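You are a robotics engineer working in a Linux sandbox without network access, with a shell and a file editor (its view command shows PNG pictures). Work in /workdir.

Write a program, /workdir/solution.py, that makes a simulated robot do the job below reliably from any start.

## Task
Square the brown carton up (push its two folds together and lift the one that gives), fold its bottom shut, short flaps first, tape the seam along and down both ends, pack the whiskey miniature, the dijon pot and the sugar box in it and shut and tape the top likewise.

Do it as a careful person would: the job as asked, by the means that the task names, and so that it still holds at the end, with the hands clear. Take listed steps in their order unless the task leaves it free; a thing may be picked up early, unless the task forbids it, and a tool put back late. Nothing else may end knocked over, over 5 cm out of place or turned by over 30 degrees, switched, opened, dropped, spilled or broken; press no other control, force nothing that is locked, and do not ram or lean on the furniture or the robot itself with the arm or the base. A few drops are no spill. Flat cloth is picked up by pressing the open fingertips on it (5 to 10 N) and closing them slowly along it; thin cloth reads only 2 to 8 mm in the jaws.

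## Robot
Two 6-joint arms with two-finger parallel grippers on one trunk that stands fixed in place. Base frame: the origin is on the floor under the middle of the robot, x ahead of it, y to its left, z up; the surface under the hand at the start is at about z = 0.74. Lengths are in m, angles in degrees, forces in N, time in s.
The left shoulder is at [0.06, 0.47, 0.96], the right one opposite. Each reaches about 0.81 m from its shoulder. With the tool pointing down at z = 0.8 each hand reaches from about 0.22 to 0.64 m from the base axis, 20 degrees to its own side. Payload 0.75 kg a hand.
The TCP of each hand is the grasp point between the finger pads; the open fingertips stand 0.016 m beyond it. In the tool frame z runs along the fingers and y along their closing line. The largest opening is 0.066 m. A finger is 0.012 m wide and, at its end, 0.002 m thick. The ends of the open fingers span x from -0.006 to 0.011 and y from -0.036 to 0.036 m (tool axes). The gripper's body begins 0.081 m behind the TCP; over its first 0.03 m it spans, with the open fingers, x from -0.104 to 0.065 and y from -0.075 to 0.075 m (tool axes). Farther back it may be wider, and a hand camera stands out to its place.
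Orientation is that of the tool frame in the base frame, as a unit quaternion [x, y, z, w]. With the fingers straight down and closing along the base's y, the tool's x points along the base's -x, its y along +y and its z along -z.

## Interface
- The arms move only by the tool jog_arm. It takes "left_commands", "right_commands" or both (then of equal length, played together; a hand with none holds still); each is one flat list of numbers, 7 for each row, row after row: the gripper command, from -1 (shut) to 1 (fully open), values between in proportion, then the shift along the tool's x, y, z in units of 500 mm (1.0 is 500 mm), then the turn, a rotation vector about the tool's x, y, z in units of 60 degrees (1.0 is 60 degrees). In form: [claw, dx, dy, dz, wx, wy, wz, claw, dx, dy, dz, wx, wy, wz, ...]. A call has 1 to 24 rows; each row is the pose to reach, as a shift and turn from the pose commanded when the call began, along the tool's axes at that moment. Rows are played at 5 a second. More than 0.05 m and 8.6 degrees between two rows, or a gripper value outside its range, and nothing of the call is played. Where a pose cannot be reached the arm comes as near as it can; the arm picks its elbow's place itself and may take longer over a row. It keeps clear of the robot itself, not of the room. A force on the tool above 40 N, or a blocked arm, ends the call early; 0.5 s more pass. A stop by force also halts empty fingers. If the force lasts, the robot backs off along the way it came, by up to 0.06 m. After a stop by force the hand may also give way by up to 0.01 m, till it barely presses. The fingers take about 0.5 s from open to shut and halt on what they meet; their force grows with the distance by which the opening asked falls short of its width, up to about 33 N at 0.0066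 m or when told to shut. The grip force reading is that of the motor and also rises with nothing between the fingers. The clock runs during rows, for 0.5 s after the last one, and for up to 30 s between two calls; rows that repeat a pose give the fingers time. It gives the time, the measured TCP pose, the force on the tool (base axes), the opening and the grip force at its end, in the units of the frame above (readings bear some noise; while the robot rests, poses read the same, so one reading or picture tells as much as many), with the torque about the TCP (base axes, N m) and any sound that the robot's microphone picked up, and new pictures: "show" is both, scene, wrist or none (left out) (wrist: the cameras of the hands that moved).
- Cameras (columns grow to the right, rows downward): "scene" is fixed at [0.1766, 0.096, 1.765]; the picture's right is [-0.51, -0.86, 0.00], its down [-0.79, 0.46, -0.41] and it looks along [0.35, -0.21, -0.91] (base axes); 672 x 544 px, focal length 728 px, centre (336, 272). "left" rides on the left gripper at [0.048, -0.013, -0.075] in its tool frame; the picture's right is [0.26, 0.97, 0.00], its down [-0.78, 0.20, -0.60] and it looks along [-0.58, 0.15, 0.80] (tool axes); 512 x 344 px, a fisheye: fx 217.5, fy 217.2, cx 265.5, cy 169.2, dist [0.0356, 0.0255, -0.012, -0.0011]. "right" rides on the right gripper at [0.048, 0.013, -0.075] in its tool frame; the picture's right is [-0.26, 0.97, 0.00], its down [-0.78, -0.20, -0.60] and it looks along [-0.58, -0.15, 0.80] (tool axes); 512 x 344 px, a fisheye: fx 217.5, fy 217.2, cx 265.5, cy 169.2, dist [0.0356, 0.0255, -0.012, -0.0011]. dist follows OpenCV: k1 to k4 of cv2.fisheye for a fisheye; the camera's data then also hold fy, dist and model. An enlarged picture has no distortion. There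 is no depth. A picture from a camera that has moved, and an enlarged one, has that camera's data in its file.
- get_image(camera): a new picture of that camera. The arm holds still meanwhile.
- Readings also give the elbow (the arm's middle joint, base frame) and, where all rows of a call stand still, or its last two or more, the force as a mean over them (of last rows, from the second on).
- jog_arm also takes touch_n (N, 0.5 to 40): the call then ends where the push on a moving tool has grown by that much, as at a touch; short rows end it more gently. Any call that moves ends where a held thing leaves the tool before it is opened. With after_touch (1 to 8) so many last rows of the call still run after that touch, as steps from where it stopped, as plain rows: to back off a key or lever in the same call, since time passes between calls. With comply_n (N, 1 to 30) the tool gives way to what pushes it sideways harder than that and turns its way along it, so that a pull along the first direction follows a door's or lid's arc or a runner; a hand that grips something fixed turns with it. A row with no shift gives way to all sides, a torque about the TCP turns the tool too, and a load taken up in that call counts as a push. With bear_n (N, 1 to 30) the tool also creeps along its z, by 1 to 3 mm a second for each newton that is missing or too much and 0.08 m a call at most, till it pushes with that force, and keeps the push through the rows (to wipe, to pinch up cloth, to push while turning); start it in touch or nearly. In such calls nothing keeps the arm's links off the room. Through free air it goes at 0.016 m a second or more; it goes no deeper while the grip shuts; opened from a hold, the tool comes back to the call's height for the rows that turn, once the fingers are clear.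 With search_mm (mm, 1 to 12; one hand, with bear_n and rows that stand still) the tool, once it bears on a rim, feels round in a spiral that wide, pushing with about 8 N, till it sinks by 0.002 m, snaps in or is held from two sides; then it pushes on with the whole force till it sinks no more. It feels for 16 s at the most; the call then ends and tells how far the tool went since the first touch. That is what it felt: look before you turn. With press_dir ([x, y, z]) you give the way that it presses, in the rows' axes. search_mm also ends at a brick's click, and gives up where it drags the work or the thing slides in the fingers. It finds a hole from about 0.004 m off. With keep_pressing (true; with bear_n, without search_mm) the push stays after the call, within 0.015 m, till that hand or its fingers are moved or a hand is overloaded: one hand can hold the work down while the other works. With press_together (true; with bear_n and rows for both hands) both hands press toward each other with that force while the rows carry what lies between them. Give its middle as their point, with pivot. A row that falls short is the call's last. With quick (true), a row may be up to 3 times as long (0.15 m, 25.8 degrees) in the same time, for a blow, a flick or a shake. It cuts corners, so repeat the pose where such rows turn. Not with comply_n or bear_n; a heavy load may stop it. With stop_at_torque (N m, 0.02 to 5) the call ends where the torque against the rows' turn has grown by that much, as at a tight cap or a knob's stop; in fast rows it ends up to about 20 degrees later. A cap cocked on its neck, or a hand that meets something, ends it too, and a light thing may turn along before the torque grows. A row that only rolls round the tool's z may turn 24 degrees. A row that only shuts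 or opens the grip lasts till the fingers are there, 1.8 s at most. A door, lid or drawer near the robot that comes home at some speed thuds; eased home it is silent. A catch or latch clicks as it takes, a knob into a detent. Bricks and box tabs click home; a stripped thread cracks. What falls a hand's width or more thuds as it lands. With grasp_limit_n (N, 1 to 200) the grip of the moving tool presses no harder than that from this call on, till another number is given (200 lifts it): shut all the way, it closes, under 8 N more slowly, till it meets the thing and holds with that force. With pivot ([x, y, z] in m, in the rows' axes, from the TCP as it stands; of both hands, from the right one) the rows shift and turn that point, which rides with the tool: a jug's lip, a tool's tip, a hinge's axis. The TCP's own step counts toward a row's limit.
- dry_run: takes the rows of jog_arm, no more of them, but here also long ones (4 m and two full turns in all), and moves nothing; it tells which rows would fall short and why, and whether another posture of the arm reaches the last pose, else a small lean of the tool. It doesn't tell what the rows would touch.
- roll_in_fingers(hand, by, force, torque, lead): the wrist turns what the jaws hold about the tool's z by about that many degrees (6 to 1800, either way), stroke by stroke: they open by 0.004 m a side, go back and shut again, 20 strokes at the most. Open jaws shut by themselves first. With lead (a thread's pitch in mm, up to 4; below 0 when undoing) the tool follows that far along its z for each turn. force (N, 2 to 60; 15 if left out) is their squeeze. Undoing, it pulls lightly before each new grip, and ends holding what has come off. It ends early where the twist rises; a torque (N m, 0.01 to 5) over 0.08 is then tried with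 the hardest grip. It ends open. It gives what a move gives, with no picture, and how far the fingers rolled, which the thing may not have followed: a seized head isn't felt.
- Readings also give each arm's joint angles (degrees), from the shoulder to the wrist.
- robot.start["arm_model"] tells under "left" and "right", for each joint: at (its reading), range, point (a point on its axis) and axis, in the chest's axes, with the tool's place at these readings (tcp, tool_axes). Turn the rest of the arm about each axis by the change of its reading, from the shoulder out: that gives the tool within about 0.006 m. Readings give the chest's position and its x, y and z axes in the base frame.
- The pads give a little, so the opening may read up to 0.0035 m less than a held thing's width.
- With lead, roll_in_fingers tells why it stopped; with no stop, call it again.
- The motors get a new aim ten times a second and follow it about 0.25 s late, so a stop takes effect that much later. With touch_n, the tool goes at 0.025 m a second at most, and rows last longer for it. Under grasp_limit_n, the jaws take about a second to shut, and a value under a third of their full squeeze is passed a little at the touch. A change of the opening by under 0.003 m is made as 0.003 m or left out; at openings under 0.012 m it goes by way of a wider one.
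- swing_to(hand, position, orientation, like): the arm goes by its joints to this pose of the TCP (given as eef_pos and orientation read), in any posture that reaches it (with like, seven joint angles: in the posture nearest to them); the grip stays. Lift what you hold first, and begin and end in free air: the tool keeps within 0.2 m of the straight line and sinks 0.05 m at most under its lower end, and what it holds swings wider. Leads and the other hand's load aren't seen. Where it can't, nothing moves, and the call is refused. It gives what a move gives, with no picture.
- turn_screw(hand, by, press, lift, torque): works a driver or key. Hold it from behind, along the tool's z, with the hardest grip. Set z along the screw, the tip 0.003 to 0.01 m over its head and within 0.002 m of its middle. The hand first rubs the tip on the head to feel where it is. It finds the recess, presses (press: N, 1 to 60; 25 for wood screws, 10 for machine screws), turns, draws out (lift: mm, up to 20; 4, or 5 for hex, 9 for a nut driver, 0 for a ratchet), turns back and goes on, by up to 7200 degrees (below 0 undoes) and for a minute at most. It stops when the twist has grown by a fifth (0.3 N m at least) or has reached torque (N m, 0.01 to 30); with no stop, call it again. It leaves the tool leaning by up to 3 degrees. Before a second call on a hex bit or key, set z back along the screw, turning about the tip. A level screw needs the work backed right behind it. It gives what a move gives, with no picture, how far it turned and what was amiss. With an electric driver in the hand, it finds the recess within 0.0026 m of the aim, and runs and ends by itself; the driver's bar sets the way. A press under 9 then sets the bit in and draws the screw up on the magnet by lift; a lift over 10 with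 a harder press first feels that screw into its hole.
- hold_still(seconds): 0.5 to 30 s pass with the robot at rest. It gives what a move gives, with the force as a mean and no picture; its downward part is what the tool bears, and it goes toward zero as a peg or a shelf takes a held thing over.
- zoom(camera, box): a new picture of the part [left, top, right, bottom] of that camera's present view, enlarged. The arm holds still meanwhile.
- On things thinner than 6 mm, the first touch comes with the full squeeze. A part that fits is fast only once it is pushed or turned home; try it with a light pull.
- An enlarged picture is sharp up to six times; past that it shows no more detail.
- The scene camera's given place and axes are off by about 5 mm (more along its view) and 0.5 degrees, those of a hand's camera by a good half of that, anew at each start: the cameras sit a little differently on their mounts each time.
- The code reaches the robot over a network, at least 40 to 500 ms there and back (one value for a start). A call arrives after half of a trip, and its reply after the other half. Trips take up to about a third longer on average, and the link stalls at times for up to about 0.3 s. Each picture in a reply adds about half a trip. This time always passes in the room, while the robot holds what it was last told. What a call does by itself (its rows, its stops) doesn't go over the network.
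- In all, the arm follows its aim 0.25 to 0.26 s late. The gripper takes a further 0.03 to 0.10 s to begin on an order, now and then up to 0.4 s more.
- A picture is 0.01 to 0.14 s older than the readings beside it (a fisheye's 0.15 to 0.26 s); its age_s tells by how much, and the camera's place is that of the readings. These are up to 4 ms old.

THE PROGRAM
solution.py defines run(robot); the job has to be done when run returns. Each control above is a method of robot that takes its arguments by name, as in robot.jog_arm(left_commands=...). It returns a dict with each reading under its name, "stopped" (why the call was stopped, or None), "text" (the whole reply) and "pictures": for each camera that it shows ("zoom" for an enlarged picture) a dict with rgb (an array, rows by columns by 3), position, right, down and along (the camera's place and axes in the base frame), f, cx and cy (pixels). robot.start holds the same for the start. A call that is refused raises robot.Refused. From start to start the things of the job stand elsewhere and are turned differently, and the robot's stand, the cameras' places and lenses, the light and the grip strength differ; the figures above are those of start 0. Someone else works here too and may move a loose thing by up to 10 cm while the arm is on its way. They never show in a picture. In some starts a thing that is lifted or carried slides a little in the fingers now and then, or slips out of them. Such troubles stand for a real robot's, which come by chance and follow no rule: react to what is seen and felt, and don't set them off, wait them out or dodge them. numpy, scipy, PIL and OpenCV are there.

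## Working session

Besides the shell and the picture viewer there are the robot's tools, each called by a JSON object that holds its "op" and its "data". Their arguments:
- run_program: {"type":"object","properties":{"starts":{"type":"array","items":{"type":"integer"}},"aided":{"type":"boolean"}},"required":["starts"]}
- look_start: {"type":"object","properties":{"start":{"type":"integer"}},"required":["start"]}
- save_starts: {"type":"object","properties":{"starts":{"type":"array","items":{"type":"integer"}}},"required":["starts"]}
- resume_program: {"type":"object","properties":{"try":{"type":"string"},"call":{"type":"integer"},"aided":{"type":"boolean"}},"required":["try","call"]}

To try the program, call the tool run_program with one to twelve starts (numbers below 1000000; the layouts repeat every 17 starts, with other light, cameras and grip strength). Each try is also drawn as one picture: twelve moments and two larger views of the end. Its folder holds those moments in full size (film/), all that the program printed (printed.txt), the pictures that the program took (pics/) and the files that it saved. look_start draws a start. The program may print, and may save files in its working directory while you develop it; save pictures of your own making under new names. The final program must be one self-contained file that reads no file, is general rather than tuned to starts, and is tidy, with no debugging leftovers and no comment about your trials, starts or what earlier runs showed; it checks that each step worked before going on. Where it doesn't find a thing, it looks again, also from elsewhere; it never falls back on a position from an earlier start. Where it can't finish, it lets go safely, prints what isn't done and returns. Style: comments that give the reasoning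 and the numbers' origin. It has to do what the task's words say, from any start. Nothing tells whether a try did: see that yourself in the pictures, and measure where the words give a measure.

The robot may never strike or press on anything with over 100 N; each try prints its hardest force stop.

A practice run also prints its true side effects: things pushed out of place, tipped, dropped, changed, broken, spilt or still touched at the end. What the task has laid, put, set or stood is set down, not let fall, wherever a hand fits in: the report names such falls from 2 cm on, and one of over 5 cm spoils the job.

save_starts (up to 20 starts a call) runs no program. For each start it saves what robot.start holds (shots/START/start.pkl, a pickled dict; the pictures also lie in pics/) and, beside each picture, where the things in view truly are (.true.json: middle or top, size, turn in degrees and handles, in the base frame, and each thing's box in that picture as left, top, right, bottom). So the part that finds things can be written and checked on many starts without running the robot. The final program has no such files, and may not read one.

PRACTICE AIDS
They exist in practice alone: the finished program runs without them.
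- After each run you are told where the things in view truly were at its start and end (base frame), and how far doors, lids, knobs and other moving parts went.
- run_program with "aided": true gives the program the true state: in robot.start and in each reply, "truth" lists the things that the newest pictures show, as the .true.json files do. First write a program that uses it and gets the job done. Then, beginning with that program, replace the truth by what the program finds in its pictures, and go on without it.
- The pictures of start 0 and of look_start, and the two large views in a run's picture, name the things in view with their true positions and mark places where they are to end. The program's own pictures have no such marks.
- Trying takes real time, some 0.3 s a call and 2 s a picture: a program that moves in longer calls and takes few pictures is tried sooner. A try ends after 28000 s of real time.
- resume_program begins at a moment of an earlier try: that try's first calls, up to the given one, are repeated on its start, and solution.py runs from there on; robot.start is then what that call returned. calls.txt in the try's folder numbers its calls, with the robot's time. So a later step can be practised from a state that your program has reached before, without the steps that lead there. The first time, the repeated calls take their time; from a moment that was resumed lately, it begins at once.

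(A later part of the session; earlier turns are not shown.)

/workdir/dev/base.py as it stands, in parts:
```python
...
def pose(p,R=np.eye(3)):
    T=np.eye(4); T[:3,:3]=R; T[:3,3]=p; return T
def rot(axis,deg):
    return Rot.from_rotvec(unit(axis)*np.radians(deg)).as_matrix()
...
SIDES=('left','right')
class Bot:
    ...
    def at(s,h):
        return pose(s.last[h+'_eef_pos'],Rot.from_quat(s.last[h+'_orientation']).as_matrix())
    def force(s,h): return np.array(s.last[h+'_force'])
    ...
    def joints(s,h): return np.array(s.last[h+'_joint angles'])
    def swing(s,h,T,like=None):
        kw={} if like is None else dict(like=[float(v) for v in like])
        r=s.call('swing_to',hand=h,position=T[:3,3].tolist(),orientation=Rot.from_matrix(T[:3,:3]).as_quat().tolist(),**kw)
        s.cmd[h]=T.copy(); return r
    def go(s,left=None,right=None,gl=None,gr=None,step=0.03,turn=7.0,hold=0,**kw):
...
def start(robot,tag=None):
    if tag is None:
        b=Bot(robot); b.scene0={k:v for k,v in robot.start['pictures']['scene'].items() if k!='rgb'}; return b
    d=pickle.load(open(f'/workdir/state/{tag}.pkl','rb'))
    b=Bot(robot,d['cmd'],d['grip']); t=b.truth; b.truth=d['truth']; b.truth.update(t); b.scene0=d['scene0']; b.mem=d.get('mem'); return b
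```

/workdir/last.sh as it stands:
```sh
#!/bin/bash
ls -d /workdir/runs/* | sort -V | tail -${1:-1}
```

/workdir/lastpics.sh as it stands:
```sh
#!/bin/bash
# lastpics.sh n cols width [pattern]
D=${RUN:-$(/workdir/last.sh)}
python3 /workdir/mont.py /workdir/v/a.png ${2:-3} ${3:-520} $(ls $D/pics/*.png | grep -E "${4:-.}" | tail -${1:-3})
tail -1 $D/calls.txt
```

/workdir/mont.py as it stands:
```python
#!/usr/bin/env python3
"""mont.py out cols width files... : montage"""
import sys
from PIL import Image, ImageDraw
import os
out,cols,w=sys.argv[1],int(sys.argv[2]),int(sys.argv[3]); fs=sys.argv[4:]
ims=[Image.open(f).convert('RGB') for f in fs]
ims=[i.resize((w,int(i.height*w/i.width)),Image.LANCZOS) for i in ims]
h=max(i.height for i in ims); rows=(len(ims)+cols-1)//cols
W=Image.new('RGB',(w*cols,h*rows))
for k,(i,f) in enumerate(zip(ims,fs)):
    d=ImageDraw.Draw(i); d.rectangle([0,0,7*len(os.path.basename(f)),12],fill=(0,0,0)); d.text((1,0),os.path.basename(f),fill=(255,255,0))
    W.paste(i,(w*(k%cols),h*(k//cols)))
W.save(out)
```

View /workdir/v/a.png

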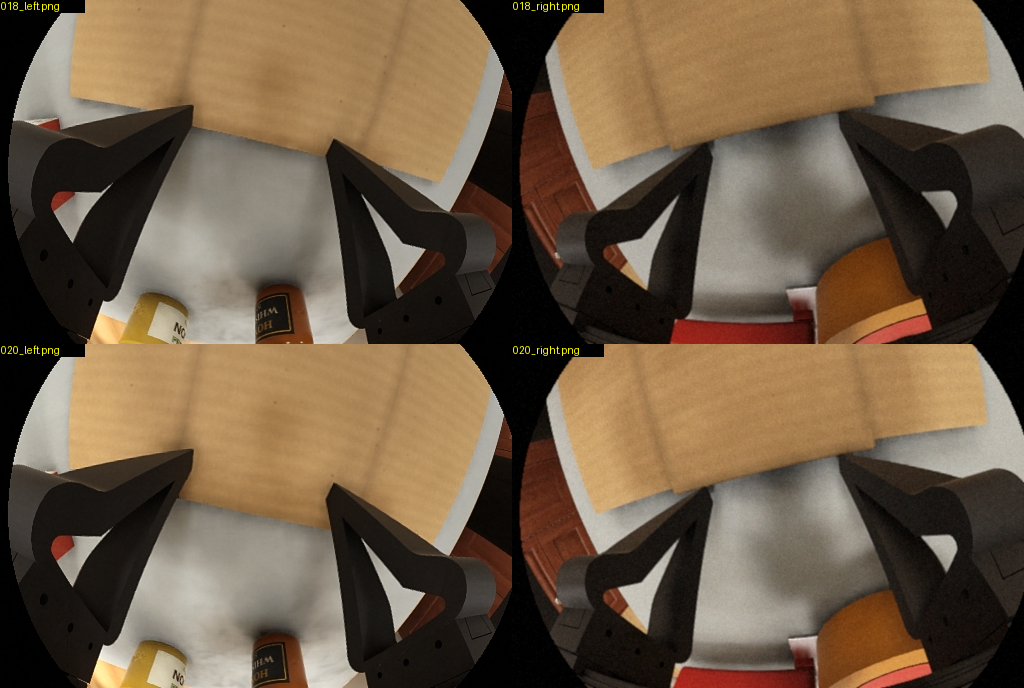

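```bash
cd /workdir; cat >> dev/base.py <<'EOF'
SGN={'left':-1.0,'right':1.0}
SHOULDER={'left':np.array([0.06,0.47,0.96]),'right':np.array([0.06,-0.47,0.96])}
L1,L2,L3,OFF=0.3058,0.300,0.200,11.23
LO=np.array([-175,-104,2,-175,-105,-175.]); HI=np.array([175,70,178,175,126,175.])
def fk(h,q,parts=False):
    s=SGN[h]; A=rot(Z,s*q[0])
    e=SHOULDER[h]+A@rot(Y,q[1]+OFF)@Z*L1
    F=A@rot(Y,q[1]+q[2]); w=e+F@Z*L2
    R=F@rot(Z,s*q[3])@rot(Y,q[4])@rot(Z,s*q[5])
    T=pose(w+R@Z*L3,R)
    return (T,e,w) if parts else T
def ik(h,T,near=None,flip=None):
    s=SGN[h]; w=T[:3,3]-L3*T[:3,2]-SHOULDER[h]
    az=np.degrees(np.arctan2(w[1],w[0])); r=np.hypot(w[0],w[1]); d=np.linalg.norm(w)
    if d>L1+L2-1e-4: return None
    th=np.degrees(np.arctan2(r,w[2]))
    a=np.degrees(np.arccos((L1**2+d*d-L2**2)/(2*L1*d))); b=np.degrees(np.arccos((L2**2+d*d-L1**2)/(2*L2*d)))
    q2=th-a-OFF; q4=th+b-q2
    M=(rot(Z,az)@rot(Y,q2+q4)).T@T[:3,:3]
    q6=np.degrees(np.arctan2(np.hypot(M[0,2],M[1,2]),M[2,2]))
    q5=np.degrees(np.arctan2(M[1,2],M[0,2])); q7=np.degrees(np.arctan2(M[2,1],-M[2,0]))
    wrap=lambda v:(v+180)%360-180
    sols=[np.array([s*az,q2,q4,s*q5,q6,s*q7]),np.array([s*az,q2,q4,s*wrap(q5+180),-q6,s*wrap(q7+180)])]
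    if flip is not None: return sols[flip]
    if near is None: return sols[0]
    return min(sols,key=lambda q:np.abs(q-near).sum())
def q6(b,h): return b.joints(h)[[0,1,3,4,5,6]]
EOF
cat > solution.py <<'EOF'
import sys; sys.path.insert(0,'/workdir/dev')
from base import *
def run(robot):
    b=start(robot); rng=np.random.default_rng(int(abs(robot.start['left_eef_pos'][0])*1e4))
    log=[]
    for h in SIDES:
        print(fk(h,q6(b,h))[:3,3]-b.at(h)[:3,3])
    base={'left':np.array([40,10,95,0,60,20.]),'right':np.array([40,10,95,0,60,20.])}
    b.swing('left',fk('left',base['left'])); b.swing('right',fk('right',base['right']))
    q={h:base[h].copy() for h in SIDES}
    for k in range(110):
        way={}; prev={h:q[h].copy() for h in SIDES}
        sc=[1,1,0.3,0.1,0.03][k%5]
        for h in SIDES:
            for t in range(1000):
                n=q[h]+sc*rng.uniform(-1,1,6)*[15,20,25,40,25,30]
                T=fk(h,n)
                if T[2,3]>0.93 and 0.3<T[0,3]<0.55 and 0.14<T[1,3]*-SGN[h]<0.6 and 25<n[4]<100 and abs(n[3])<80 and abs(n[5])<120 and T[2,2]<0.1 and 40<n[2]<140: break
            else: n=q[h]
            way[h]=[fk(h,q[h]+(n-q[h])*t) for t in np.linspace(0,1,2+int(6*sc))[1:]]; q[h]=n
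        slow=(k//5)%2
        r=b.go(**way,step=0.01 if slow else 0.04,turn=2.5 if slow else 8)
        for h in SIDES: log.append(dict(h=h,prev=prev[h],q=q[h].copy(),m=q6(b,h),slow=slow,F=b.force(h),T=b.at(h),cmd=b.cmd[h]))
    pickle.dump(log,open('joints.pkl','wb'))
EOF
```

```text
(no output)
```

{"op": "run_program", "data": {"starts": [5,9]}}

```text
start 5: the program ran to its end; ended at 239 s after 115 calls; force stops 0; side effects: none; picture: runs/008_start5/film.png
truly, at the start (base frame, m): brown carton middle [0.472, -0.029, 0.754], turned -90.0 degrees; whiskey miniature middle [0.428, 0.197, 0.792], turned 85.0 degrees; brown carton inside top [0.428, -0.029, 0.825], turned -90.0 degrees; dijon pot middle [0.527, 0.25, 0.785], turned -83.0 degrees; sugar box middle [0.621, 0.118, 0.791], turned 100.0 degrees; brown carton back bottom flap middle [0.385, -0.169, 0.763], turned to 0.0 degrees (shut 90.0, open 0.0); brown carton front bottom flap middle [0.386, -0.029, 0.754], turned to 0.0 degrees (shut 90.0, open 0.0); brown carton left bottom flap middle [0.39, 0.001, 0.76], turned to 0.0 degrees (shut 90.0, open 0.0); brown carton back wall middle [0.472, -0.169, 0.763], turned to 178.0 degrees (shut 90.0, open 0.0); brown carton left wall middle [0.472, 0.001, 0.76], turned to 2.0 degrees (shut 90.0, open 0.0); grey packing board middle [0.497, -0.1, 0.746], turned -90.0 degrees; brown carton back top flap middle [0.558, -0.17, 0.763], turned to 0.0 degrees (shut 90.0, open 0.0); brown carton left top flap middle [0.555, 0.0, 0.76], turned to 0.0 degrees (shut 90.0, open 0.0); brown carton front top flap middle [0.559, -0.03, 0.754], turned to 0.0 degrees (shut 90.0, open 0.0)
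truly, at the end (base frame, m): brown carton middle [0.472, -0.029, 0.754], turned -90.0 degrees; whiskey miniature middle [0.428, 0.197, 0.792], turned 85.0 degrees; brown carton inside top [0.428, -0.029, 0.825], turned -90.0 degrees; dijon pot middle [0.527, 0.25, 0.785], turned -83.0 degrees; sugar box middle [0.621, 0.118, 0.791], turned 100.0 degrees; red tape gun middle [0.494, -0.414, 0.781], turned 0.0 degrees; brown carton right wall middle [0.471, -0.2, 0.756], turned to 2.0 degrees (shut 90.0, open 0.0); brown carton right top flap middle [0.554, -0.2, 0.756], turned to -0.0 degrees (shut 90.0, open 0.0)
truly, parts that move: brown carton back bottom flap turns from 90 (shut) to 0 (open) degrees: 0 at the start, 0 to 0 on the way, 0 at the end; brown carton front bottom flap turns from 90 (shut) to 0 (open) degrees: 0 at the start, 0 to 0 on the way, 0 at the end; brown carton left bottom flap turns from 90 (shut) to 0 (open) degrees: 0 at the start, 0 to 0 on the way, 0 at the end; brown carton back wall turns from 90 (shut) to 0 (open) degrees: 178 at the start, 178 to 178 on the way, 178 at the end; brown carton left wall turns from 90 (shut) to 0 (open) degrees: 2 at the start, 2 to 2 on the way, 2 at the end; brown carton back top flap turns from 90 (shut) to 0 (open) degrees: 0 at the start, 0 to 0 on the way, 0 at the end; brown carton left top flap turns from 90 (shut) to 0 (open) degrees: 0 at the start, 0 to 0 on the way, 0 at the end; brown carton front top flap turns from 90 (shut) to 0 (open) degrees: 0 at the start, 0 to 0 on the way, 0 at the end
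[ 0.     -0.0002  0.0003]
[-0.0002  0.0004 -0.0004]

start 9: the program ran to its end; ended at 247 s after 119 calls; force stops 0; side effects: none; picture: runs/008_start9/film.png
truly, at the start (base frame, m): brown carton middle [0.428, -0.157, 0.754], turned -90.0 degrees; whiskey miniature middle [0.345, 0.157, 0.792], turned 141.0 degrees; brown carton inside top [0.383, -0.157, 0.825], turned -90.0 degrees; dijon pot middle [0.476, 0.256, 0.766], turned -2.0 degrees; sugar box middle [0.598, 0.102, 0.791], turned 97.0 degrees; brown carton left bottom flap middle [0.346, -0.127, 0.76], turned to 0.0 degrees (shut 90.0, open 0.0); brown carton front bottom flap middle [0.342, -0.157, 0.754], turned to 0.0 degrees (shut 90.0, open 0.0); brown carton left wall middle [0.428, -0.127, 0.76], turned to 2.0 degrees (shut 90.0, open 0.0); brown carton back bottom flap middle [0.342, -0.297, 0.763], turned to 0.0 degrees (shut 90.0, open 0.0); brown carton back wall middle [0.428, -0.297, 0.763], turned to 178.0 degrees (shut 90.0, open 0.0); grey packing board middle [0.453, -0.227, 0.746], turned -90.0 degrees; brown carton left top flap middle [0.511, -0.127, 0.76], turned to 0.0 degrees (shut 90.0, open 0.0); brown carton front top flap middle [0.514, -0.157, 0.754], turned to 0.0 degrees (shut 90.0, open 0.0); brown carton back top flap middle [0.514, -0.297, 0.763], turned to 0.0 degrees (shut 90.0, open 0.0); red tape gun middle [0.451, -0.542, 0.781], turned 0.0 degrees; carton leaflet middle [0.772, -0.151, 0.873], turned -88.0 degrees
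truly, at the end (base frame, m): brown carton middle [0.428, -0.157, 0.754], turned -90.0 degrees; whiskey miniature middle [0.345, 0.157, 0.792], turned 141.0 degrees; brown carton inside top [0.383, -0.157, 0.825], turned -90.0 degrees; dijon pot middle [0.476, 0.256, 0.766], turned -2.0 degrees; sugar box middle [0.598, 0.102, 0.791], turned 97.0 degrees; brown carton back bottom flap middle [0.342, -0.297, 0.763], turned to 0.0 degrees (shut 90.0, open 0.0); brown carton back wall middle [0.428, -0.297, 0.763], turned to 178.0 degrees (shut 90.0, open 0.0); brown carton back top flap middle [0.514, -0.297, 0.763], turned to 0.0 degrees (shut 90.0, open 0.0); grey packing board middle [0.453, -0.227, 0.746], turned -90.0 degrees; brown carton front bottom flap middle [0.342, -0.157, 0.754], turned to 0.0 degrees (shut 90.0, open 0.0); brown carton left bottom flap middle [0.346, -0.127, 0.76], turned to 0.0 degrees (shut 90.0, open 0.0); brown carton left wall middle [0.428, -0.127, 0.76], turned to 2.0 degrees (shut 90.0, open 0.0); red tape gun middle [0.451, -0.542, 0.781], turned 0.0 degrees; brown carton front top flap middle [0.514, -0.157, 0.754], turned to 0.0 degrees (shut 90.0, open 0.0); brown carton left top flap middle [0.511, -0.127, 0.76], turned to 0.0 degrees (shut 90.0, open 0.0)
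truly, parts that move: brown carton left bottom flap turns from 90 (shut) to 0 (open) degrees: 0 at the start, 0 to 0 on the way, 0 at the end; brown carton front bottom flap turns from 90 (shut) to 0 (open) degrees: 0 at the start, 0 to 0 on the way, 0 at the end; brown carton left wall turns from 90 (shut) to 0 (open) degrees: 2 at the start, 2 to 2 on the way, 2 at the end; brown carton back bottom flap turns from 90 (shut) to 0 (open) degrees: 0 at the start, 0 to 0 on the way, 0 at the end; brown carton back wall turns from 90 (shut) to 0 (open) degrees: 178 at the start, 178 to 178 on the way, 178 at the end; brown carton left top flap turns from 90 (shut) to 0 (open) degrees: 0 at the start, 0 to 0 on the way, 0 at the end; brown carton front top flap turns from 90 (shut) to 0 (open) degrees: 0 at the start, 0 to 0 on the way, 0 at the end; brown carton back top flap turns from 90 (shut) to 0 (open) degrees: 0 at the start, 0 to 0 on the way, 0 at the end
[-0.0003 -0.0004 -0.0002]
[0.     0.0001 0.0003]
```

```bash
cd /workdir; cat > dev/an1.py <<'EOF'
import sys; sys.path.insert(0,'/workdir/dev')
from base import *
for run in ['008_start5','008_start9']:
  L=pickle.load(open(f'/workdir/runs/{run}/joints.pkl','rb'))
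  for h in SIDES:
    print(run,h)
    for j in range(6):
        s=f' j{j}:'
        for slow in (0,1):
          for sg in (1,-1):
            e=[l['m'][j]-l['q'][j] for l in L if l['h']==h and l['slow']==slow and sg*(l['q'][j]-l['prev'][j])>2.5]
            s+=f'  {"slow" if slow else "fast"}{sg:+d}: {np.mean(e):+.2f}±{np.std(e):.2f}'
        print(s)
EOF
python3 dev/an1.py
```

```text
008_start5 left
 j0:  fast+1: -0.19±0.20  fast-1: +0.13±0.20  slow+1: -0.21±0.12  slow-1: +0.14±0.11
 j1:  fast+1: -0.02±0.22  fast-1: +1.76±0.48  slow+1: -0.07±0.24  slow-1: +1.69±0.49
 j2:  fast+1: -0.02±0.18  fast-1: +1.02±0.17  slow+1: -0.01±0.13  slow-1: +1.01±0.26
 j3:  fast+1: -0.11±0.20  fast-1: +0.51±0.31  slow+1: +0.00±0.17  slow-1: +0.57±0.12
 j4:  fast+1: -0.42±0.20  fast-1: +0.25±0.19  slow+1: -0.42±0.23  slow-1: +0.18±0.17
 j5:  fast+1: -0.17±0.26  fast-1: +0.19±0.25  slow+1: -0.23±0.13  slow-1: +0.18±0.21
008_start5 right
 j0:  fast+1: -0.23±0.18  fast-1: +0.28±0.15  slow+1: -0.21±0.14  slow-1: +0.21±0.20
 j1:  fast+1: +0.10±0.16  fast-1: +1.38±0.26  slow+1: +0.05±0.14  slow-1: +1.37±0.32
 j2:  fast+1: -0.11±0.26  fast-1: +0.82±0.34  slow+1: -0.13±0.14  slow-1: +0.82±0.19
 j3:  fast+1: -0.36±0.43  fast-1: +0.32±0.26  slow+1: -0.13±0.38  slow-1: +0.21±0.32
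 j4:  fast+1: -0.30±0.27  fast-1: +0.43±0.24  slow+1: -0.19±0.22  slow-1: +0.31±0.22
 j5:  fast+1: -0.24±0.33  fast-1: +0.20±0.21  slow+1: -0.12±0.21  slow-1: +0.13±0.33
008_start9 left
 j0:  fast+1: -0.18±0.25  fast-1: +0.12±0.17  slow+1: -0.13±0.16  slow-1: +0.23±0.11
 j1:  fast+1: +0.03±0.31  fast-1: +1.64±0.49  slow+1: +0.16±0.24  slow-1: +1.49±0.58
 j2:  fast+1: -0.11±0.37  fast-1: +0.91±0.33  slow+1: -0.18±0.31  slow-1: +0.63±0.32
 j3:  fast+1: -0.03±0.32  fast-1: +0.58±0.23  slow+1: -0.21±0.27  slow-1: +0.49±0.17
 j4:  fast+1: -0.26±0.26  fast-1: +0.45±0.38  slow+1: -0.13±0.30  slow-1: +0.39±0.22
 j5:  fast+1: -0.29±0.21  fast-1: +0.02±0.28  slow+1: -0.18±0.20  slow-1: +0.28±0.37
008_start9 right
 j0:  fast+1: -0.27±0.14  fast-1: +0.09±0.18  slow+1: -0.25±0.12  slow-1: +0.13±0.13
 j1:  fast+1: -0.04±0.13  fast-1: +2.06±0.35  slow+1: +0.00±0.18  slow-1: +1.88±0.34
 j2:  fast+1: -0.05±0.25  fast-1: +0.99±0.24  slow+1: +0.03±0.20  slow-1: +0.77±0.24
 j3:  fast+1: -0.12±0.35  fast-1: +0.39±0.26  slow+1: -0.19±0.27  slow-1: +0.41±0.19
 j4:  fast+1: -0.09±0.18  fast-1: +0.25±0.31  slow+1: -0.22±0.26  slow-1: +0.22±0.21
 j5:  fast+1: -0.32±0.28  fast-1: +0.08±0.26  slow+1: -0.32±0.19  slow-1: +0.05±0.17
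```

```bash
cd /workdir; cat > dev/an2.py <<'EOF'
import sys; sys.path.insert(0,'/workdir/dev')
from base import *
def lever(h,q):
    s=SGN[h]; T,e,w=fk(h,q,True); A=rot(Z,s*q[0]); F=A@rot(Y,q[1]+q[2]); G=F@rot(Z,s*q[3])
    c=w+0.09*T[:3,2]
    ax=[s*Z,A@Y,A@Y,s*F@Z,G@Y,s*T[:3,2]]; pt=[SHOULDER[h],SHOULDER[h],e,w,w,w]
    return np.array([[ax[j]@np.cross(P-pt[j],-Z) if j<=k else 0 for P,k in ((e,1),(w,2),(c,4))] for j in range(6)])
for run in ['008_start5','008_start9']:
  L=pickle.load(open(f'/workdir/runs/{run}/joints.pkl','rb'))
  for h in SIDES:
    print(run,h)
    for j in range(1,5):
        s=f' j{j}:'
        for sg in (1,-1):
            S=[l for l in L if l['h']==h and sg*(l['q'][j]-l['prev'][j])>2.5]
            e=np.array([l['m'][j]-l['q'][j] for l in S]); A=np.array([[1,lever(h,l['q'])[j]@[0.9,0.7,0.8]*9.81] for l in S])
            k=np.linalg.lstsq(A,e,rcond=None)[0]
            s+=f'  {sg:+d}: {k.round(2)} res {np.std(e-A@k):.2f} (tau {A[:,1].mean():.1f}±{A[:,1].std():.1f})'
        print(s)
L=pickle.load(open(f'/workdir/runs/008_start9/joints.pkl','rb'))
pm=None
for l in [l for l in L if l['h']=='right'][:30]:
    if pm is not None: print(l['slow'],(l['q']-l['prev'])[:3].round(1),(l['m']-pm)[:3].round(1),(l['m']-l['q'])[:3].round(2))
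    pm=l['m']
EOF
python3 dev/an2.py
```

```text
008_start5 left
 j1:  +1: [-0.41  0.07] res 0.17 (tau 5.4±2.3)  -1: [0.79 0.2 ] res 0.16 (tau 4.6±2.3)
 j2:  +1: [-0.43  0.1 ] res 0.14 (tau 4.0±0.5)  -1: [0.44 0.13] res 0.21 (tau 4.3±0.4)
 j3:  +1: [-0.17  0.23] res 0.19 (tau 0.4±0.1)  -1: [0.21 0.69] res 0.22 (tau 0.5±0.1)
 j4:  +1: [-0.4   0.22] res 0.21 (tau -0.1±0.3)  -1: [0.22 0.18] res 0.17 (tau 0.0±0.3)
008_start5 right
 j1:  +1: [0.07 0.  ] res 0.15 (tau 3.7±1.3)  -1: [0.75 0.21] res 0.11 (tau 2.9±1.3)
 j2:  +1: [-1.02  0.2 ] res 0.19 (tau 4.5±0.3)  -1: [-0.76  0.35] res 0.25 (tau 4.5±0.4)
 j3:  +1: [-0.36  0.78] res 0.35 (tau 0.2±0.3)  -1: [0.16 0.57] res 0.25 (tau 0.2±0.3)
 j4:  +1: [-0.35  0.44] res 0.22 (tau 0.3±0.2)  -1: [0.24 0.36] res 0.22 (tau 0.4±0.3)
008_start9 left
 j1:  +1: [-0.32  0.08] res 0.22 (tau 5.5±2.4)  -1: [0.74 0.21] res 0.24 (tau 3.9±2.4)
 j2:  +1: [-2.63  0.57] res 0.29 (tau 4.3±0.3)  -1: [0.6  0.04] res 0.35 (tau 4.2±0.4)
 j3:  +1: [-0.2   0.36] res 0.30 (tau 0.2±0.2)  -1: [0.32 0.59] res 0.18 (tau 0.4±0.2)
 j4:  +1: [-0.28  0.37] res 0.27 (tau 0.2±0.3)  -1: [0.23 0.6 ] res 0.27 (tau 0.3±0.2)
008_start9 right
 j1:  +1: [-0.51  0.08] res 0.12 (tau 6.5±1.3)  -1: [0.79 0.22] res 0.15 (tau 5.3±1.5)
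 j2:  +1: [-0.15  0.03] res 0.23 (tau 4.3±0.3)  -1: [-0.36  0.28] res 0.24 (tau 4.3±0.4)
 j3:  +1: [-0.16  0.54] res 0.26 (tau 0.0±0.3)  -1: [0.3  0.59] res 0.13 (tau 0.2±0.3)
 j4:  +1: [-0.22  0.37] res 0.21 (tau 0.1±0.3)  -1: [0.17 0.46] res 0.24 (tau 0.2±0.3)
0 [ -9.6   0.7 -22.8] [ -9.1   0.1 -21.6] [0.16 1.63 0.96]
0 [-3.6 -3.1 -0.3] [-3.5 -2.9 -0.3] [0.24 1.79 0.91]
0 [ 1.2  1.1 -2.2] [ 0.9  0.  -2. ] [-0.05  0.74  1.07]
0 [-0.1  0.4 -0.6] [ 0.1  0.  -0.6] [0.13 0.35 1.07]
1 [10.  17.6 16.5] [ 9.8 17.1 15.8] [-0.11 -0.14  0.36]
1 [-13.7 -17.3 -10.2] [-13.3 -15.1  -9.9] [0.25 2.06 0.65]
1 [1.1 5.9 1.5] [0.7 3.7 1. ] [-0.12 -0.15  0.13]
1 [-0.4 -1.6  1.8] [-0.2  0.   1.5] [ 0.03  1.43 -0.17]
1 [-0.3 -0.5  0. ] [-0.2  0.   0.2] [ 0.09  1.95 -0.02]
0 [-8.8 17.   1. ] [-8.7 15.   1.8] [ 0.2  -0.02  0.76]
0 [  1.6 -16.3   7.5] [  1.4 -14.1   7.2] [0.04 2.15 0.48]
0 [-3.1  4.1 -0.2] [-2.8  2.   0. ] [0.31 0.04 0.69]
0 [-1.3 -1.4  1.3] [-1.5  0.1  0.8] [0.15 1.54 0.22]
0 [ 0.2  0.1 -0.7] [0.  0.  0.1] [-0.06  1.42  1.02]
1 [-11.1  17.3  -5.6] [-10.7  16.   -5.8] [0.29 0.1  0.81]
1 [  1.5  -3.2 -16.4] [  1.1  -0.7 -16.6] [-0.06  2.55  0.65]
1 [ 4.   1.9 -2.6] [ 3.7 -0.1 -2.7] [-0.32  0.52  0.54]
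1 [ 0.6  1.  -0.2] [ 0.7  0.7 -0.1] [-0.18  0.19  0.67]
1 [ 0.  -0.6  0.1] [0. 0. 0.] [-0.21  0.79  0.59]
0 [ 8.8  8.2 -2.4] [ 9.   7.6 -2.5] [-0.03  0.19  0.48]
0 [-13.1  -8.9  13.2] [-12.9  -6.5  12.7] [ 0.21  2.55 -0.06]
0 [-1.7  2.4  6.2] [-1.7  0.   6.4] [0.18 0.12 0.15]
0 [-1.3  1.9 -2. ] [-1.3  1.9 -1.2] [0.18 0.16 0.92]
0 [ 0.3 -0.5 -0.4] [ 0.   0.  -0.8] [-0.09  0.63  0.57]
1 [-12.6   6.5 -12.8] [-12.3   6.2 -12.5] [0.2  0.3  0.84]
1 [3.4 0.2 6.1] [3.1 0.3 5.5] [-0.11  0.38  0.19]
1 [-3.8  4.8 -6.1] [-3.6  4.8 -5.7] [0.07 0.4  0.59]
1 [-0.4 -1.9 -0.5] [-0.4  0.1 -0.8] [0.11 2.37 0.27]
1 [ 0.4 -0.4  0.7] [ 0.1 -0.1  0.1] [-0.18  2.7  -0.33]
```

```bash
cd /workdir; cat > dev/base.py <<'EOF'
import re, os, sys, time, json, pickle
import numpy as np, cv2
from scipy.spatial.transform import Rotation as Rot
np.set_printoptions(precision=4, suppress=True, linewidth=170)
X,Y,Z=np.eye(3)
def unit(v):
    v=np.asarray(v,float); return v/np.linalg.norm(v)
def pose(p,R=np.eye(3)):
    T=np.eye(4); T[:3,:3]=R; T[:3,3]=p; return T
def rot(axis,deg):
    x,y,z=unit(axis); K=np.array([[0,-z,y],[z,0,-x],[-y,x,0]]); a=np.radians(deg)
    return np.eye(3)+np.sin(a)*K+(1-np.cos(a))*K@K
def inv(T):
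    return pose(-T[:3,:3].T@T[:3,3],T[:3,:3].T)
def aim(z,y):
    """tool axes: fingers along z, closing line as near to y as can be"""
    z=unit(z); x=unit(np.cross(y,z)); return np.column_stack([x,np.cross(z,x),z])
def shift(T,d):
    return pose(T[:3,3]+np.asarray(d,float),T[:3,:3])
def about(T,point,axis,deg):
    R=rot(axis,deg); point=np.asarray(point,float); return pose(point+R@(T[:3,3]-point),R@T[:3,:3])
def put(T,P): return np.asarray(P,float)@T[:3,:3].T+T[:3,3]
def rv(R): return np.degrees(Rot.from_matrix(R).as_rotvec())
def blend(A,B,t):
    return pose(A[:3,3]+(B[:3,3]-A[:3,3])*t, A[:3,:3]@Rot.from_rotvec(np.radians(rv(A[:3,:3].T@B[:3,:3]))*t).as_matrix())
def gap(A,B):
    return np.linalg.norm(A[:3,3]-B[:3,3]), np.linalg.norm(rv(A[:3,:3].T@B[:3,:3]))
def tip(p,R): return pose(np.asarray(p,float)-0.016*R[:,2],R)
DOWN=aim(-Z,Y)
SIDES=('left','right')
SGN={'left':-1.0,'right':1.0}
SHOULDER={'left':np.array([0.06,0.47,0.96]),'right':np.array([0.06,-0.47,0.96])}
L1,L2,L3,OFF=0.3058,0.300,0.200,11.23
LO=np.array([-175,-104,2,-175,-105,-175.]); HI=np.array([175,70,178,175,126,175.])
def fk(h,q,parts=False):
    s=SGN[h]; A=rot(Z,s*q[0])
    e=SHOULDER[h]+A@rot(Y,q[1]+OFF)@Z*L1
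    F=A@rot(Y,q[1]+q[2]); w=e+F@Z*L2
    G=F@rot(Z,s*q[3]); R=G@rot(Y,q[4])@rot(Z,s*q[5])
    T=pose(w+R@Z*L3,R)
    return (T,e,w,A,F,G) if parts else T
def ik(h,T,near=None,flip=None):
    s=SGN[h]; w=T[:3,3]-L3*T[:3,2]-SHOULDER[h]
    az=np.degrees(np.arctan2(w[1],w[0])); r=np.hypot(w[0],w[1]); d=np.linalg.norm(w)
    if d>L1+L2-1e-4: return None
    th=np.degrees(np.arctan2(r,w[2]))
    a=np.degrees(np.arccos((L1**2+d*d-L2**2)/(2*L1*d))); b=np.degrees(np.arccos((L2**2+d*d-L1**2)/(2*L2*d)))
    q2=th-a-OFF; q4=th+b-q2
    M=(rot(Z,az)@rot(Y,q2+q4)).T@T[:3,:3]
    q6=np.degrees(np.arctan2(np.hypot(M[0,2],M[1,2]),M[2,2]))
    q5=np.degrees(np.arctan2(M[1,2],M[0,2])); q7=np.degrees(np.arctan2(M[2,1],-M[2,0]))
    wrap=lambda v:(v+180)%360-180
    sols=[np.array([s*az,q2,q4,s*q5,q6,s*q7]),np.array([s*az,q2,q4,s*wrap(q5+180),-q6,s*wrap(q7+180)])]
    if flip is not None: return sols[flip]
    if near is None: return sols[0]
    for q in sols: q[[3,5]]=near[[3,5]]+wrap(q[[3,5]]-near[[3,5]])
    return min(sols,key=lambda q:np.abs(q-near).sum())
def band(h,q):
    """middle and half width of reading minus command"""
    s=SGN[h]; T,e,w,A,F,G=fk(h,q,True); c=w+0.09*T[:3,2]
    ax=[s*Z,A@Y,A@Y,s*F@Z,G@Y,s*T[:3,2]]; pt=[SHOULDER[h],SHOULDER[h],e,w,w,w]
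    tau=np.array([sum(m*ax[j]@np.cross(P-pt[j],-Z) for P,k,m in ((e,1,8.8),(w,2,6.9),(c,4,7.8)) if j<=k) for j in range(6)])
    return np.array([0,0.18,-0.12,0.03,0,0])+np.array([0,0.142,0.125,0.45,0.45,0])*tau, np.array([0.19,0.58,0.3,0.24,0.24,0.18])+np.array([0,0.068,0.035,0,0,0])*np.abs(tau)
def seq(w): return [w] if isinstance(w,np.ndarray) and w.ndim==2 else list(w)
class Bot:
    def __init__(s,robot):
        s.r=robot; s.last=robot.start; s.n=0; s.mem={}
        s.cmd={h:s.at(h) for h in SIDES}; s.want={h:s.at(h) for h in SIDES}
        s.side={h:np.zeros(6) for h in SIDES}; s.trim={h:np.zeros(6) for h in SIDES}
        s.grip={h:float(np.clip(s.last[h+'_opening']/0.033-1,-1,1)) for h in SIDES}
        s.truth={}
        s.note(robot.start)
    def note(s,r):
        if 'left_eef_pos' in r: s.last=r
        s.fresh={t['name'].replace('brown carton ',''):t for t in r.get('truth',[])}
        s.truth.update(s.fresh)
        return r
    def call(s,name,**kw):
        s.n+=1
        return s.note(getattr(s.r,name)(**kw))
    def at(s,h):
        return pose(s.last[h+'_eef_pos'],Rot.from_quat(s.last[h+'_orientation']).as_matrix())
    def force(s,h): return np.array(s.last[h+'_force'])
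    def opening(s,h): return s.last[h+'_opening']
    def q(s,h): return np.array(s.last[h+'_joint angles'])[[0,1,3,4,5,6]]
    def anchor(s,h):
        s.want[h]=s.at(h); q=ik(h,s.want[h],s.q(h)); qc=ik(h,s.cmd[h],s.q(h))
        if q is None or qc is None: return
        mid,half=band(h,q); e=q-qc
        s.side[h]=np.clip((mid-e)/half,-1,1)
        s.trim[h]=np.clip(e-(mid-half*s.side[h]),-1.5,1.5)
    def swing(s,h,T,like=None):
        kw={} if like is None else dict(like=[float(v) for v in np.insert(like,2,0)])
        r=s.call('swing_to',hand=h,position=T[:3,3].tolist(),orientation=Rot.from_matrix(T[:3,:3]).as_quat().tolist(),**kw)
        s.cmd[h]=T.copy(); s.anchor(h); return r
    def lead(s,h,wants):
        out=[]; qp=ik(h,s.want[h],s.q(h)); side=s.side[h]; trim=s.trim[h]
        if qp is None: qp=s.q(h)
        for T in wants:
            q=ik(h,T,qp)
            if q is None: out.append((T,T,side,trim)); continue
            side=np.clip(side+(q-qp)/0.12,-1,1); trim=trim*np.exp(-np.abs(q-qp)/8); mid,half=band(h,q)
            out.append((fk(h,q-(mid-half*side+trim)),T,side,trim)); qp=q
        return out
    def go(s,left=None,right=None,gl=None,gr=None,step=0.028,turn=5.5,hold=0,**kw):
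        way={h:seq(w) for h,w in (('left',left),('right',right)) if w is not None}
        for h,g in (('left',gl),('right',gr)):
            if g is not None:
                s.grip[h]=g; way.setdefault(h,[s.want[h]])
        n=max(len(w) for w in way.values())
        for h in way: way[h]=[s.want[h]]+way[h]+[way[h][-1]]*(n-len(way[h]))
        rows={h:[] for h in way}
        for i in range(n):
            k=1
            for h,w in way.items():
                d,a=gap(w[i],w[i+1]); k=max(k,int(np.ceil(d/step-1e-6)),int(np.ceil(a/turn-1e-6)))
            for h,w in way.items(): rows[h]+=[blend(w[i],w[i+1],(j+1)/k) for j in range(k)]
        for h in rows: rows[h]=s.lead(h,rows[h]+[rows[h][-1]]*hold)
        i=0
        while i<len(next(iter(rows.values()))):
            prev={h:(rows[h][i-1] if i else (s.cmd[h],s.want[h])) for h in rows}
            if any(d>0.048 or a>8.3 for d,a in (gap(prev[h][0],rows[h][i][0]) for h in rows)):
                for h in rows: rows[h].insert(i,(blend(prev[h][0],rows[h][i][0],.5),blend(prev[h][1],rows[h][i][1],.5),*rows[h][i][2:]))
            else: i+=1
        N=i; show=kw.pop('show',None)
        parts=int(np.ceil(N/24)); size=int(np.ceil(N/parts))
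        for a in range(0,N,size):
            args=dict(kw)
            for h in rows:
                flat=[]
                for T,*_ in rows[h][a:a+size]:
                    D=inv(s.cmd[h])@T
                    flat+=[s.grip[h],*(D[:3,3]/0.5),*(rv(D[:3,:3])/60)]
                args[h+'_commands']=[float(v) for v in flat]
            if show and a+size>=N: args['show']=show
            r=s.call('jog_arm',**args)
            if r['stopped']:
                print('  stopped:',r['stopped'][11:75])
                for h in rows:
                    m=s.at(h)
                    if "row's line" in r['stopped']:
                        i=a+int(re.search(r'row (\d+)',r['stopped']).group(1))-1
                        A=rows[h][i-1][0] if i>a else s.cmd[h]; B=rows[h][i][0]; d=B[:3,3]-A[:3,3]
                        s.cmd[h]=blend(A,B,(m[:3,3]-A[:3,3])@d/(d@d)) if d@d>1e-10 else B
                    else: s.cmd[h]=m
                    s.anchor(h)
                return r
            extra=[l for l in r['text'].split('\n') if not l.startswith(('left_','right_','time_s','chest','left joints allow','right joints allow','stops so far'))]
            if extra: print('  >>',extra)
            for h in rows:
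                s.cmd[h],s.want[h],s.side[h],s.trim[h]=rows[h][min(N,a+size)-1]
                if h+' hand out of reach' in r['text']: s.cmd[h]=s.at(h); s.anchor(h); return r
        return r
    def by(s,left=None,right=None,**kw):
        return s.go(**{h:shift(s.want[h],d) for h,d in (('left',left),('right',right)) if d is not None},**kw)
    def settle(s,*hands,tol=0.0015,n=3,**kw):
        goal={h:s.want[h] for h in hands}
        for i in range(n):
            way={h:T for h,T in goal.items() if gap(s.at(h),T)[0]>tol}
            if not way: return
            for h in way: s.anchor(h)
            if s.go(**way,**kw)['stopped']: return
    def reach(s,left=None,right=None,**kw):
        r=s.go(left=left,right=right,**kw)
        if not r['stopped']: s.settle(*[h for h,w in (('left',left),('right',right)) if w is not None])
    def show(s,h,tag=''):
        m=s.at(h); c=s.want[h]
        print(f'{tag} {h[0]} p={m[:3,3].round(3)} e={(1000*(m[:3,3]-c[:3,3])).round(0)} F={s.force(h).round(0)} o={s.opening(h)}')
    def look(s,show='both',hands=SIDES):
        return s.go(**{h:s.want[h] for h in hands},show=show)
    def pic(s,cam='scene'):
        return s.call('get_image',camera=cam)['pictures'][cam]
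    def zoom(s,Xw,half,cam='scene'):
        p=s.scene0; u=project(p,Xw); h=half*p['f']/np.linalg.norm(np.asarray(Xw)-p['position'])
        return s.call('zoom',camera=cam,box=[float(max(0,u[0]-h*1.235)),float(max(0,u[1]-h)),float(min(672,u[0]+h*1.235)),float(min(544,u[1]+h))])['pictures']['zoom']
    def angles(s):
        return ' '.join(sorted(k.replace(' flap','').replace(' bottom','B').replace(' top','T').replace(' wall','W')+f'={t["now"]:.0f}' for k,t in s.fresh.items() if 'now' in t))
    def save(s,tag):
        pickle.dump({k:v for k,v in s.__dict__.items() if k not in ('r','last','fresh')},open(f'/workdir/state/{tag}.pkl','wb'))
        print('SAVED',tag,'call',s.n,'t',s.last['time_s'])
def project(p,P):
    d=np.asarray(P,float)-p['position']; x,y,z=d@p['right'],d@p['down'],d@p['along']
    if p.get('model')=='fisheye':
        r=np.hypot(x,y); th=np.arctan2(r,z); k=p['dist']
        s=th*(1+k[0]*th**2+k[1]*th**4+k[2]*th**6+k[3]*th**8)/np.maximum(r,1e-9)
        return np.stack([p['cx']+p['f']*x*s,p['cy']+p['fy']*y*s],-1)
    return np.stack([p['cx']+p['f']*x/z,p['cy']+p['f']*y/z],-1)
def start(robot,tag=None):
    b=Bot(robot)
    if tag is None:
        b.scene0={k:v for k,v in robot.start['pictures']['scene'].items() if k!='rgb'}; return b
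    t=b.truth; b.__dict__.update(pickle.load(open(f'/workdir/state/{tag}.pkl','rb'))); b.truth.update(t); return b
EOF
cat > solution.py <<'EOF'
import sys; sys.path.insert(0,'/workdir/dev')
from base import *
def run(robot):
    b=start(robot)
    c=np.array([0.472,-0.029,0.752])
    RL=rot(X,-15)@aim(-Z,-X)
    RR=rot(X,15)@aim(-Z,X)
    pl=c+[0,0.1+0.02,0]; pr=c+[0,-0.24-0.02,0]
    b.go(left=tip(pl+[0,0,0.2],RL),right=tip(pr+[0,0,0.2],RR))
    b.go(left=tip(pl+[0,0,0.02],RL),right=tip(pr+[0,0,0.02],RR))
    for h in SIDES:
        b.show(h)
        b.by(**{h:[0,0,-0.05]},touch_n=6); b.show(h,'touch')
    b.by([0,-0.008,0.001],[0,0.008,0.001],step=0.005)
    for i in range(4):
        b.by([0,-0.003,0],[0,0.003,0],show='wrist' if i==3 else None)
        b.show('left');b.show('right')
    print(b.angles())
    b.save('b')
    for a in [6,12,20,30]:
        if a==6: T0=b.want['right']
        b.go(right=shift(T0,0.14*np.array([0,1-np.cos(np.radians(a)),np.sin(np.radians(a))])+[0,0.003,0]),left=b.want['left'],step=0.006,show='wrist')
        b.show('left');b.show('right');print(b.angles()[-60:])
    b.zoom(c+[0,-0.07,0],0.22)
    b.save('c')
EOF
```

```text
(no output)
```

{"op": "run_program", "data": {"starts": [5], "aided": true}}

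```text
start 5: the program ran to its end; ended at 22 s after 14 calls; force stops 0; side effects: none; picture: runs/009_start5/film.png
truly, at the start (base frame, m): brown carton middle [0.472, -0.029, 0.754], turned -90.0 degrees; whiskey miniature middle [0.428, 0.197, 0.792], turned 85.0 degrees; brown carton inside top [0.428, -0.029, 0.825], turned -90.0 degrees; dijon pot middle [0.527, 0.25, 0.785], turned -83.0 degrees; sugar box middle [0.621, 0.118, 0.791], turned 100.0 degrees; brown carton back bottom flap middle [0.385, -0.169, 0.763], turned to 0.0 degrees (shut 90.0, open 0.0); brown carton front bottom flap middle [0.386, -0.029, 0.754], turned to 0.0 degrees (shut 90.0, open 0.0); brown carton left bottom flap middle [0.39, 0.001, 0.76], turned to 0.0 degrees (shut 90.0, open 0.0); brown carton back wall middle [0.472, -0.169, 0.763], turned to 178.0 degrees (shut 90.0, open 0.0); brown carton left wall middle [0.472, 0.001, 0.76], turned to 2.0 degrees (shut 90.0, open 0.0); grey packing board middle [0.497, -0.1, 0.746], turned -90.0 degrees; brown carton back top flap middle [0.558, -0.17, 0.763], turned to 0.0 degrees (shut 90.0, open 0.0); brown carton left top flap middle [0.555, 0.0, 0.76], turned to 0.0 degrees (shut 90.0, open 0.0); brown carton front top flap middle [0.559, -0.03, 0.754], turned to 0.0 degrees (shut 90.0, open 0.0)
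truly, at the end (base frame, m): whiskey miniature middle [0.428, 0.197, 0.792], turned 85.0 degrees; brown carton inside top [0.426, -0.019, 0.825], turned -90.0 degrees; dijon pot middle [0.527, 0.25, 0.785], turned -83.0 degrees; sugar box middle [0.621, 0.118, 0.791], turned 100.0 degrees; brown carton left wall middle [0.471, 0.011, 0.76], turned to 2.0 degrees (shut 90.0, open 0.0); brown carton left top flap middle [0.553, 0.012, 0.76], turned to 0.0 degrees (shut 90.0, open 0.0); brown carton left bottom flap middle [0.388, 0.011, 0.76], turned to 0.0 degrees (shut 90.0, open 0.0); brown carton front top flap middle [0.557, -0.018, 0.754], turned to 0.0 degrees (shut 90.0, open 0.0); brown carton back wall middle [0.472, -0.159, 0.763], turned to 178.0 degrees (shut 90.0, open 0.0); brown carton front bottom flap middle [0.384, -0.02, 0.754], turned to 0.0 degrees (shut 90.0, open 0.0); brown carton back top flap middle [0.558, -0.158, 0.763], turned to 0.0 degrees (shut 90.0, open 0.0); brown carton back bottom flap middle [0.386, -0.159, 0.763], turned to 0.0 degrees (shut 90.0, open 0.0); grey packing board middle [0.497, -0.1, 0.746], turned -90.0 degrees; red tape gun middle [0.494, -0.414, 0.781], turned 0.0 degrees; carton leaflet middle [0.804, -0.112, 0.873], turned -88.0 degrees
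truly, parts that move: brown carton back bottom flap turns from 90 (shut) to 0 (open) degrees: 0 at the start, 0 to 0 on the way, 0 at the end; brown carton front bottom flap turns from 90 (shut) to 0 (open) degrees: 0 at the start, 0 to 0 on the way, 0 at the end; brown carton left bottom flap turns from 90 (shut) to 0 (open) degrees: 0 at the start, 0 to 0 on the way, 0 at the end; brown carton back wall turns from 90 (shut) to 0 (open) degrees: 178 at the start, 178 to 178 on the way, 178 at the end; brown carton left wall turns from 90 (shut) to 0 (open) degrees: 2 at the start, 2 to 2 on the way, 2 at the end; brown carton back top flap turns from 90 (shut) to 0 (open) degrees: 0 at the start, 0 to 0 on the way, 0 at the end; brown carton left top flap turns from 90 (shut) to 0 (open) degrees: 0 at the start, 0 to 0 on the way, 0 at the end; brown carton front top flap turns from 90 (shut) to 0 (open) degrees: 0 at the start, 0 to 0 on the way, 0 at the end
 l p=[0.475 0.091 0.798] e=[ 3. -4. 11.] F=[ 2. -3.  5.] o=0.066
  stopped: row 2 (left hand): the force on the tool changed by as much as w
touch l p=[0.475 0.091 0.771] e=[0. 0. 0.] F=[ 7. -6.  4.] o=0.066
 r p=[ 0.475 -0.292  0.795] e=[3. 2. 8.] F=[-1.  0.  0.] o=0.066
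  stopped: row 2 (right hand): the force on the tool changed by as much as 
touch r p=[ 0.476 -0.291  0.768] e=[0. 0. 0.] F=[ 6.  2. -3.] o=0.066
 l p=[0.481 0.076 0.785] e=[ 6. -3. 12.] F=[-12.  11.   2.] o=0.066
 r p=[ 0.476 -0.282  0.772] e=[-0. -1.  3.] F=[-6. -2. -2.] o=0.066
 l p=[0.481 0.074 0.785] e=[ 6. -3. 13.] F=[-12.  10.   2.] o=0.066
 r p=[ 0.477 -0.278  0.773] e=[ 0. -0.  4.] F=[-5. -1. -2.] o=0.066
 l p=[0.481 0.07  0.785] e=[ 6. -4. 13.] F=[-13.  10.   2.] o=0.066
 r p=[ 0.476 -0.275  0.773] e=[-0. -1.  5.] F=[-7. -3. -2.] o=0.066
 l p=[0.482 0.067 0.785] e=[ 7. -4. 13.] F=[-13.  11.   2.] o=0.066
 r p=[ 0.477 -0.271  0.775] e=[ 1. -0.  6.] F=[-7. -3. -2.] o=0.066
backB=0 backT=0 backW=178 frontB=0 frontT=0 leftB=0 leftT=0 leftW=2
SAVED b call 9 t 15.0
 l p=[0.482 0.067 0.786] e=[ 7. -4. 13.] F=[-12.  10.   2.] o=0.066
 r p=[ 0.481 -0.266  0.798] e=[ 4.  1. 15.] F=[-2. -2. -6.] o=0.066
 backT=0 backW=178 frontB=0 frontT=0 leftB=0 leftT=0 leftW=2
 l p=[0.482 0.066 0.786] e=[ 7. -5. 13.] F=[-11.   9.   2.] o=0.066
 r p=[ 0.481 -0.264  0.813] e=[ 4.  1. 15.] F=[-1. -0. -6.] o=0.066
 backT=0 backW=178 frontB=0 frontT=0 leftB=0 leftT=0 leftW=2
 l p=[0.482 0.066 0.786] e=[ 7. -5. 13.] F=[-9.  8.  2.] o=0.066
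 r p=[ 0.479 -0.259  0.832] e=[ 3.  0. 16.] F=[-1. -0. -6.] o=0.066
 backT=0 backW=178 frontB=0 frontT=0 leftB=0 leftT=0 leftW=2
 l p=[0.482 0.066 0.786] e=[ 7. -5. 13.] F=[-8.  6.  2.] o=0.066
 r p=[ 0.48  -0.249  0.855] e=[ 4.  0. 16.] F=[-3. -2. -6.] o=0.066
 backT=0 backW=178 frontB=0 frontT=0 leftB=0 leftT=0 leftW=2
SAVED c call 14 t 21.1
```

```bash
cd /workdir; ./lastpics.sh 9 3 450
```

```text
14 21.4 s zoom
```

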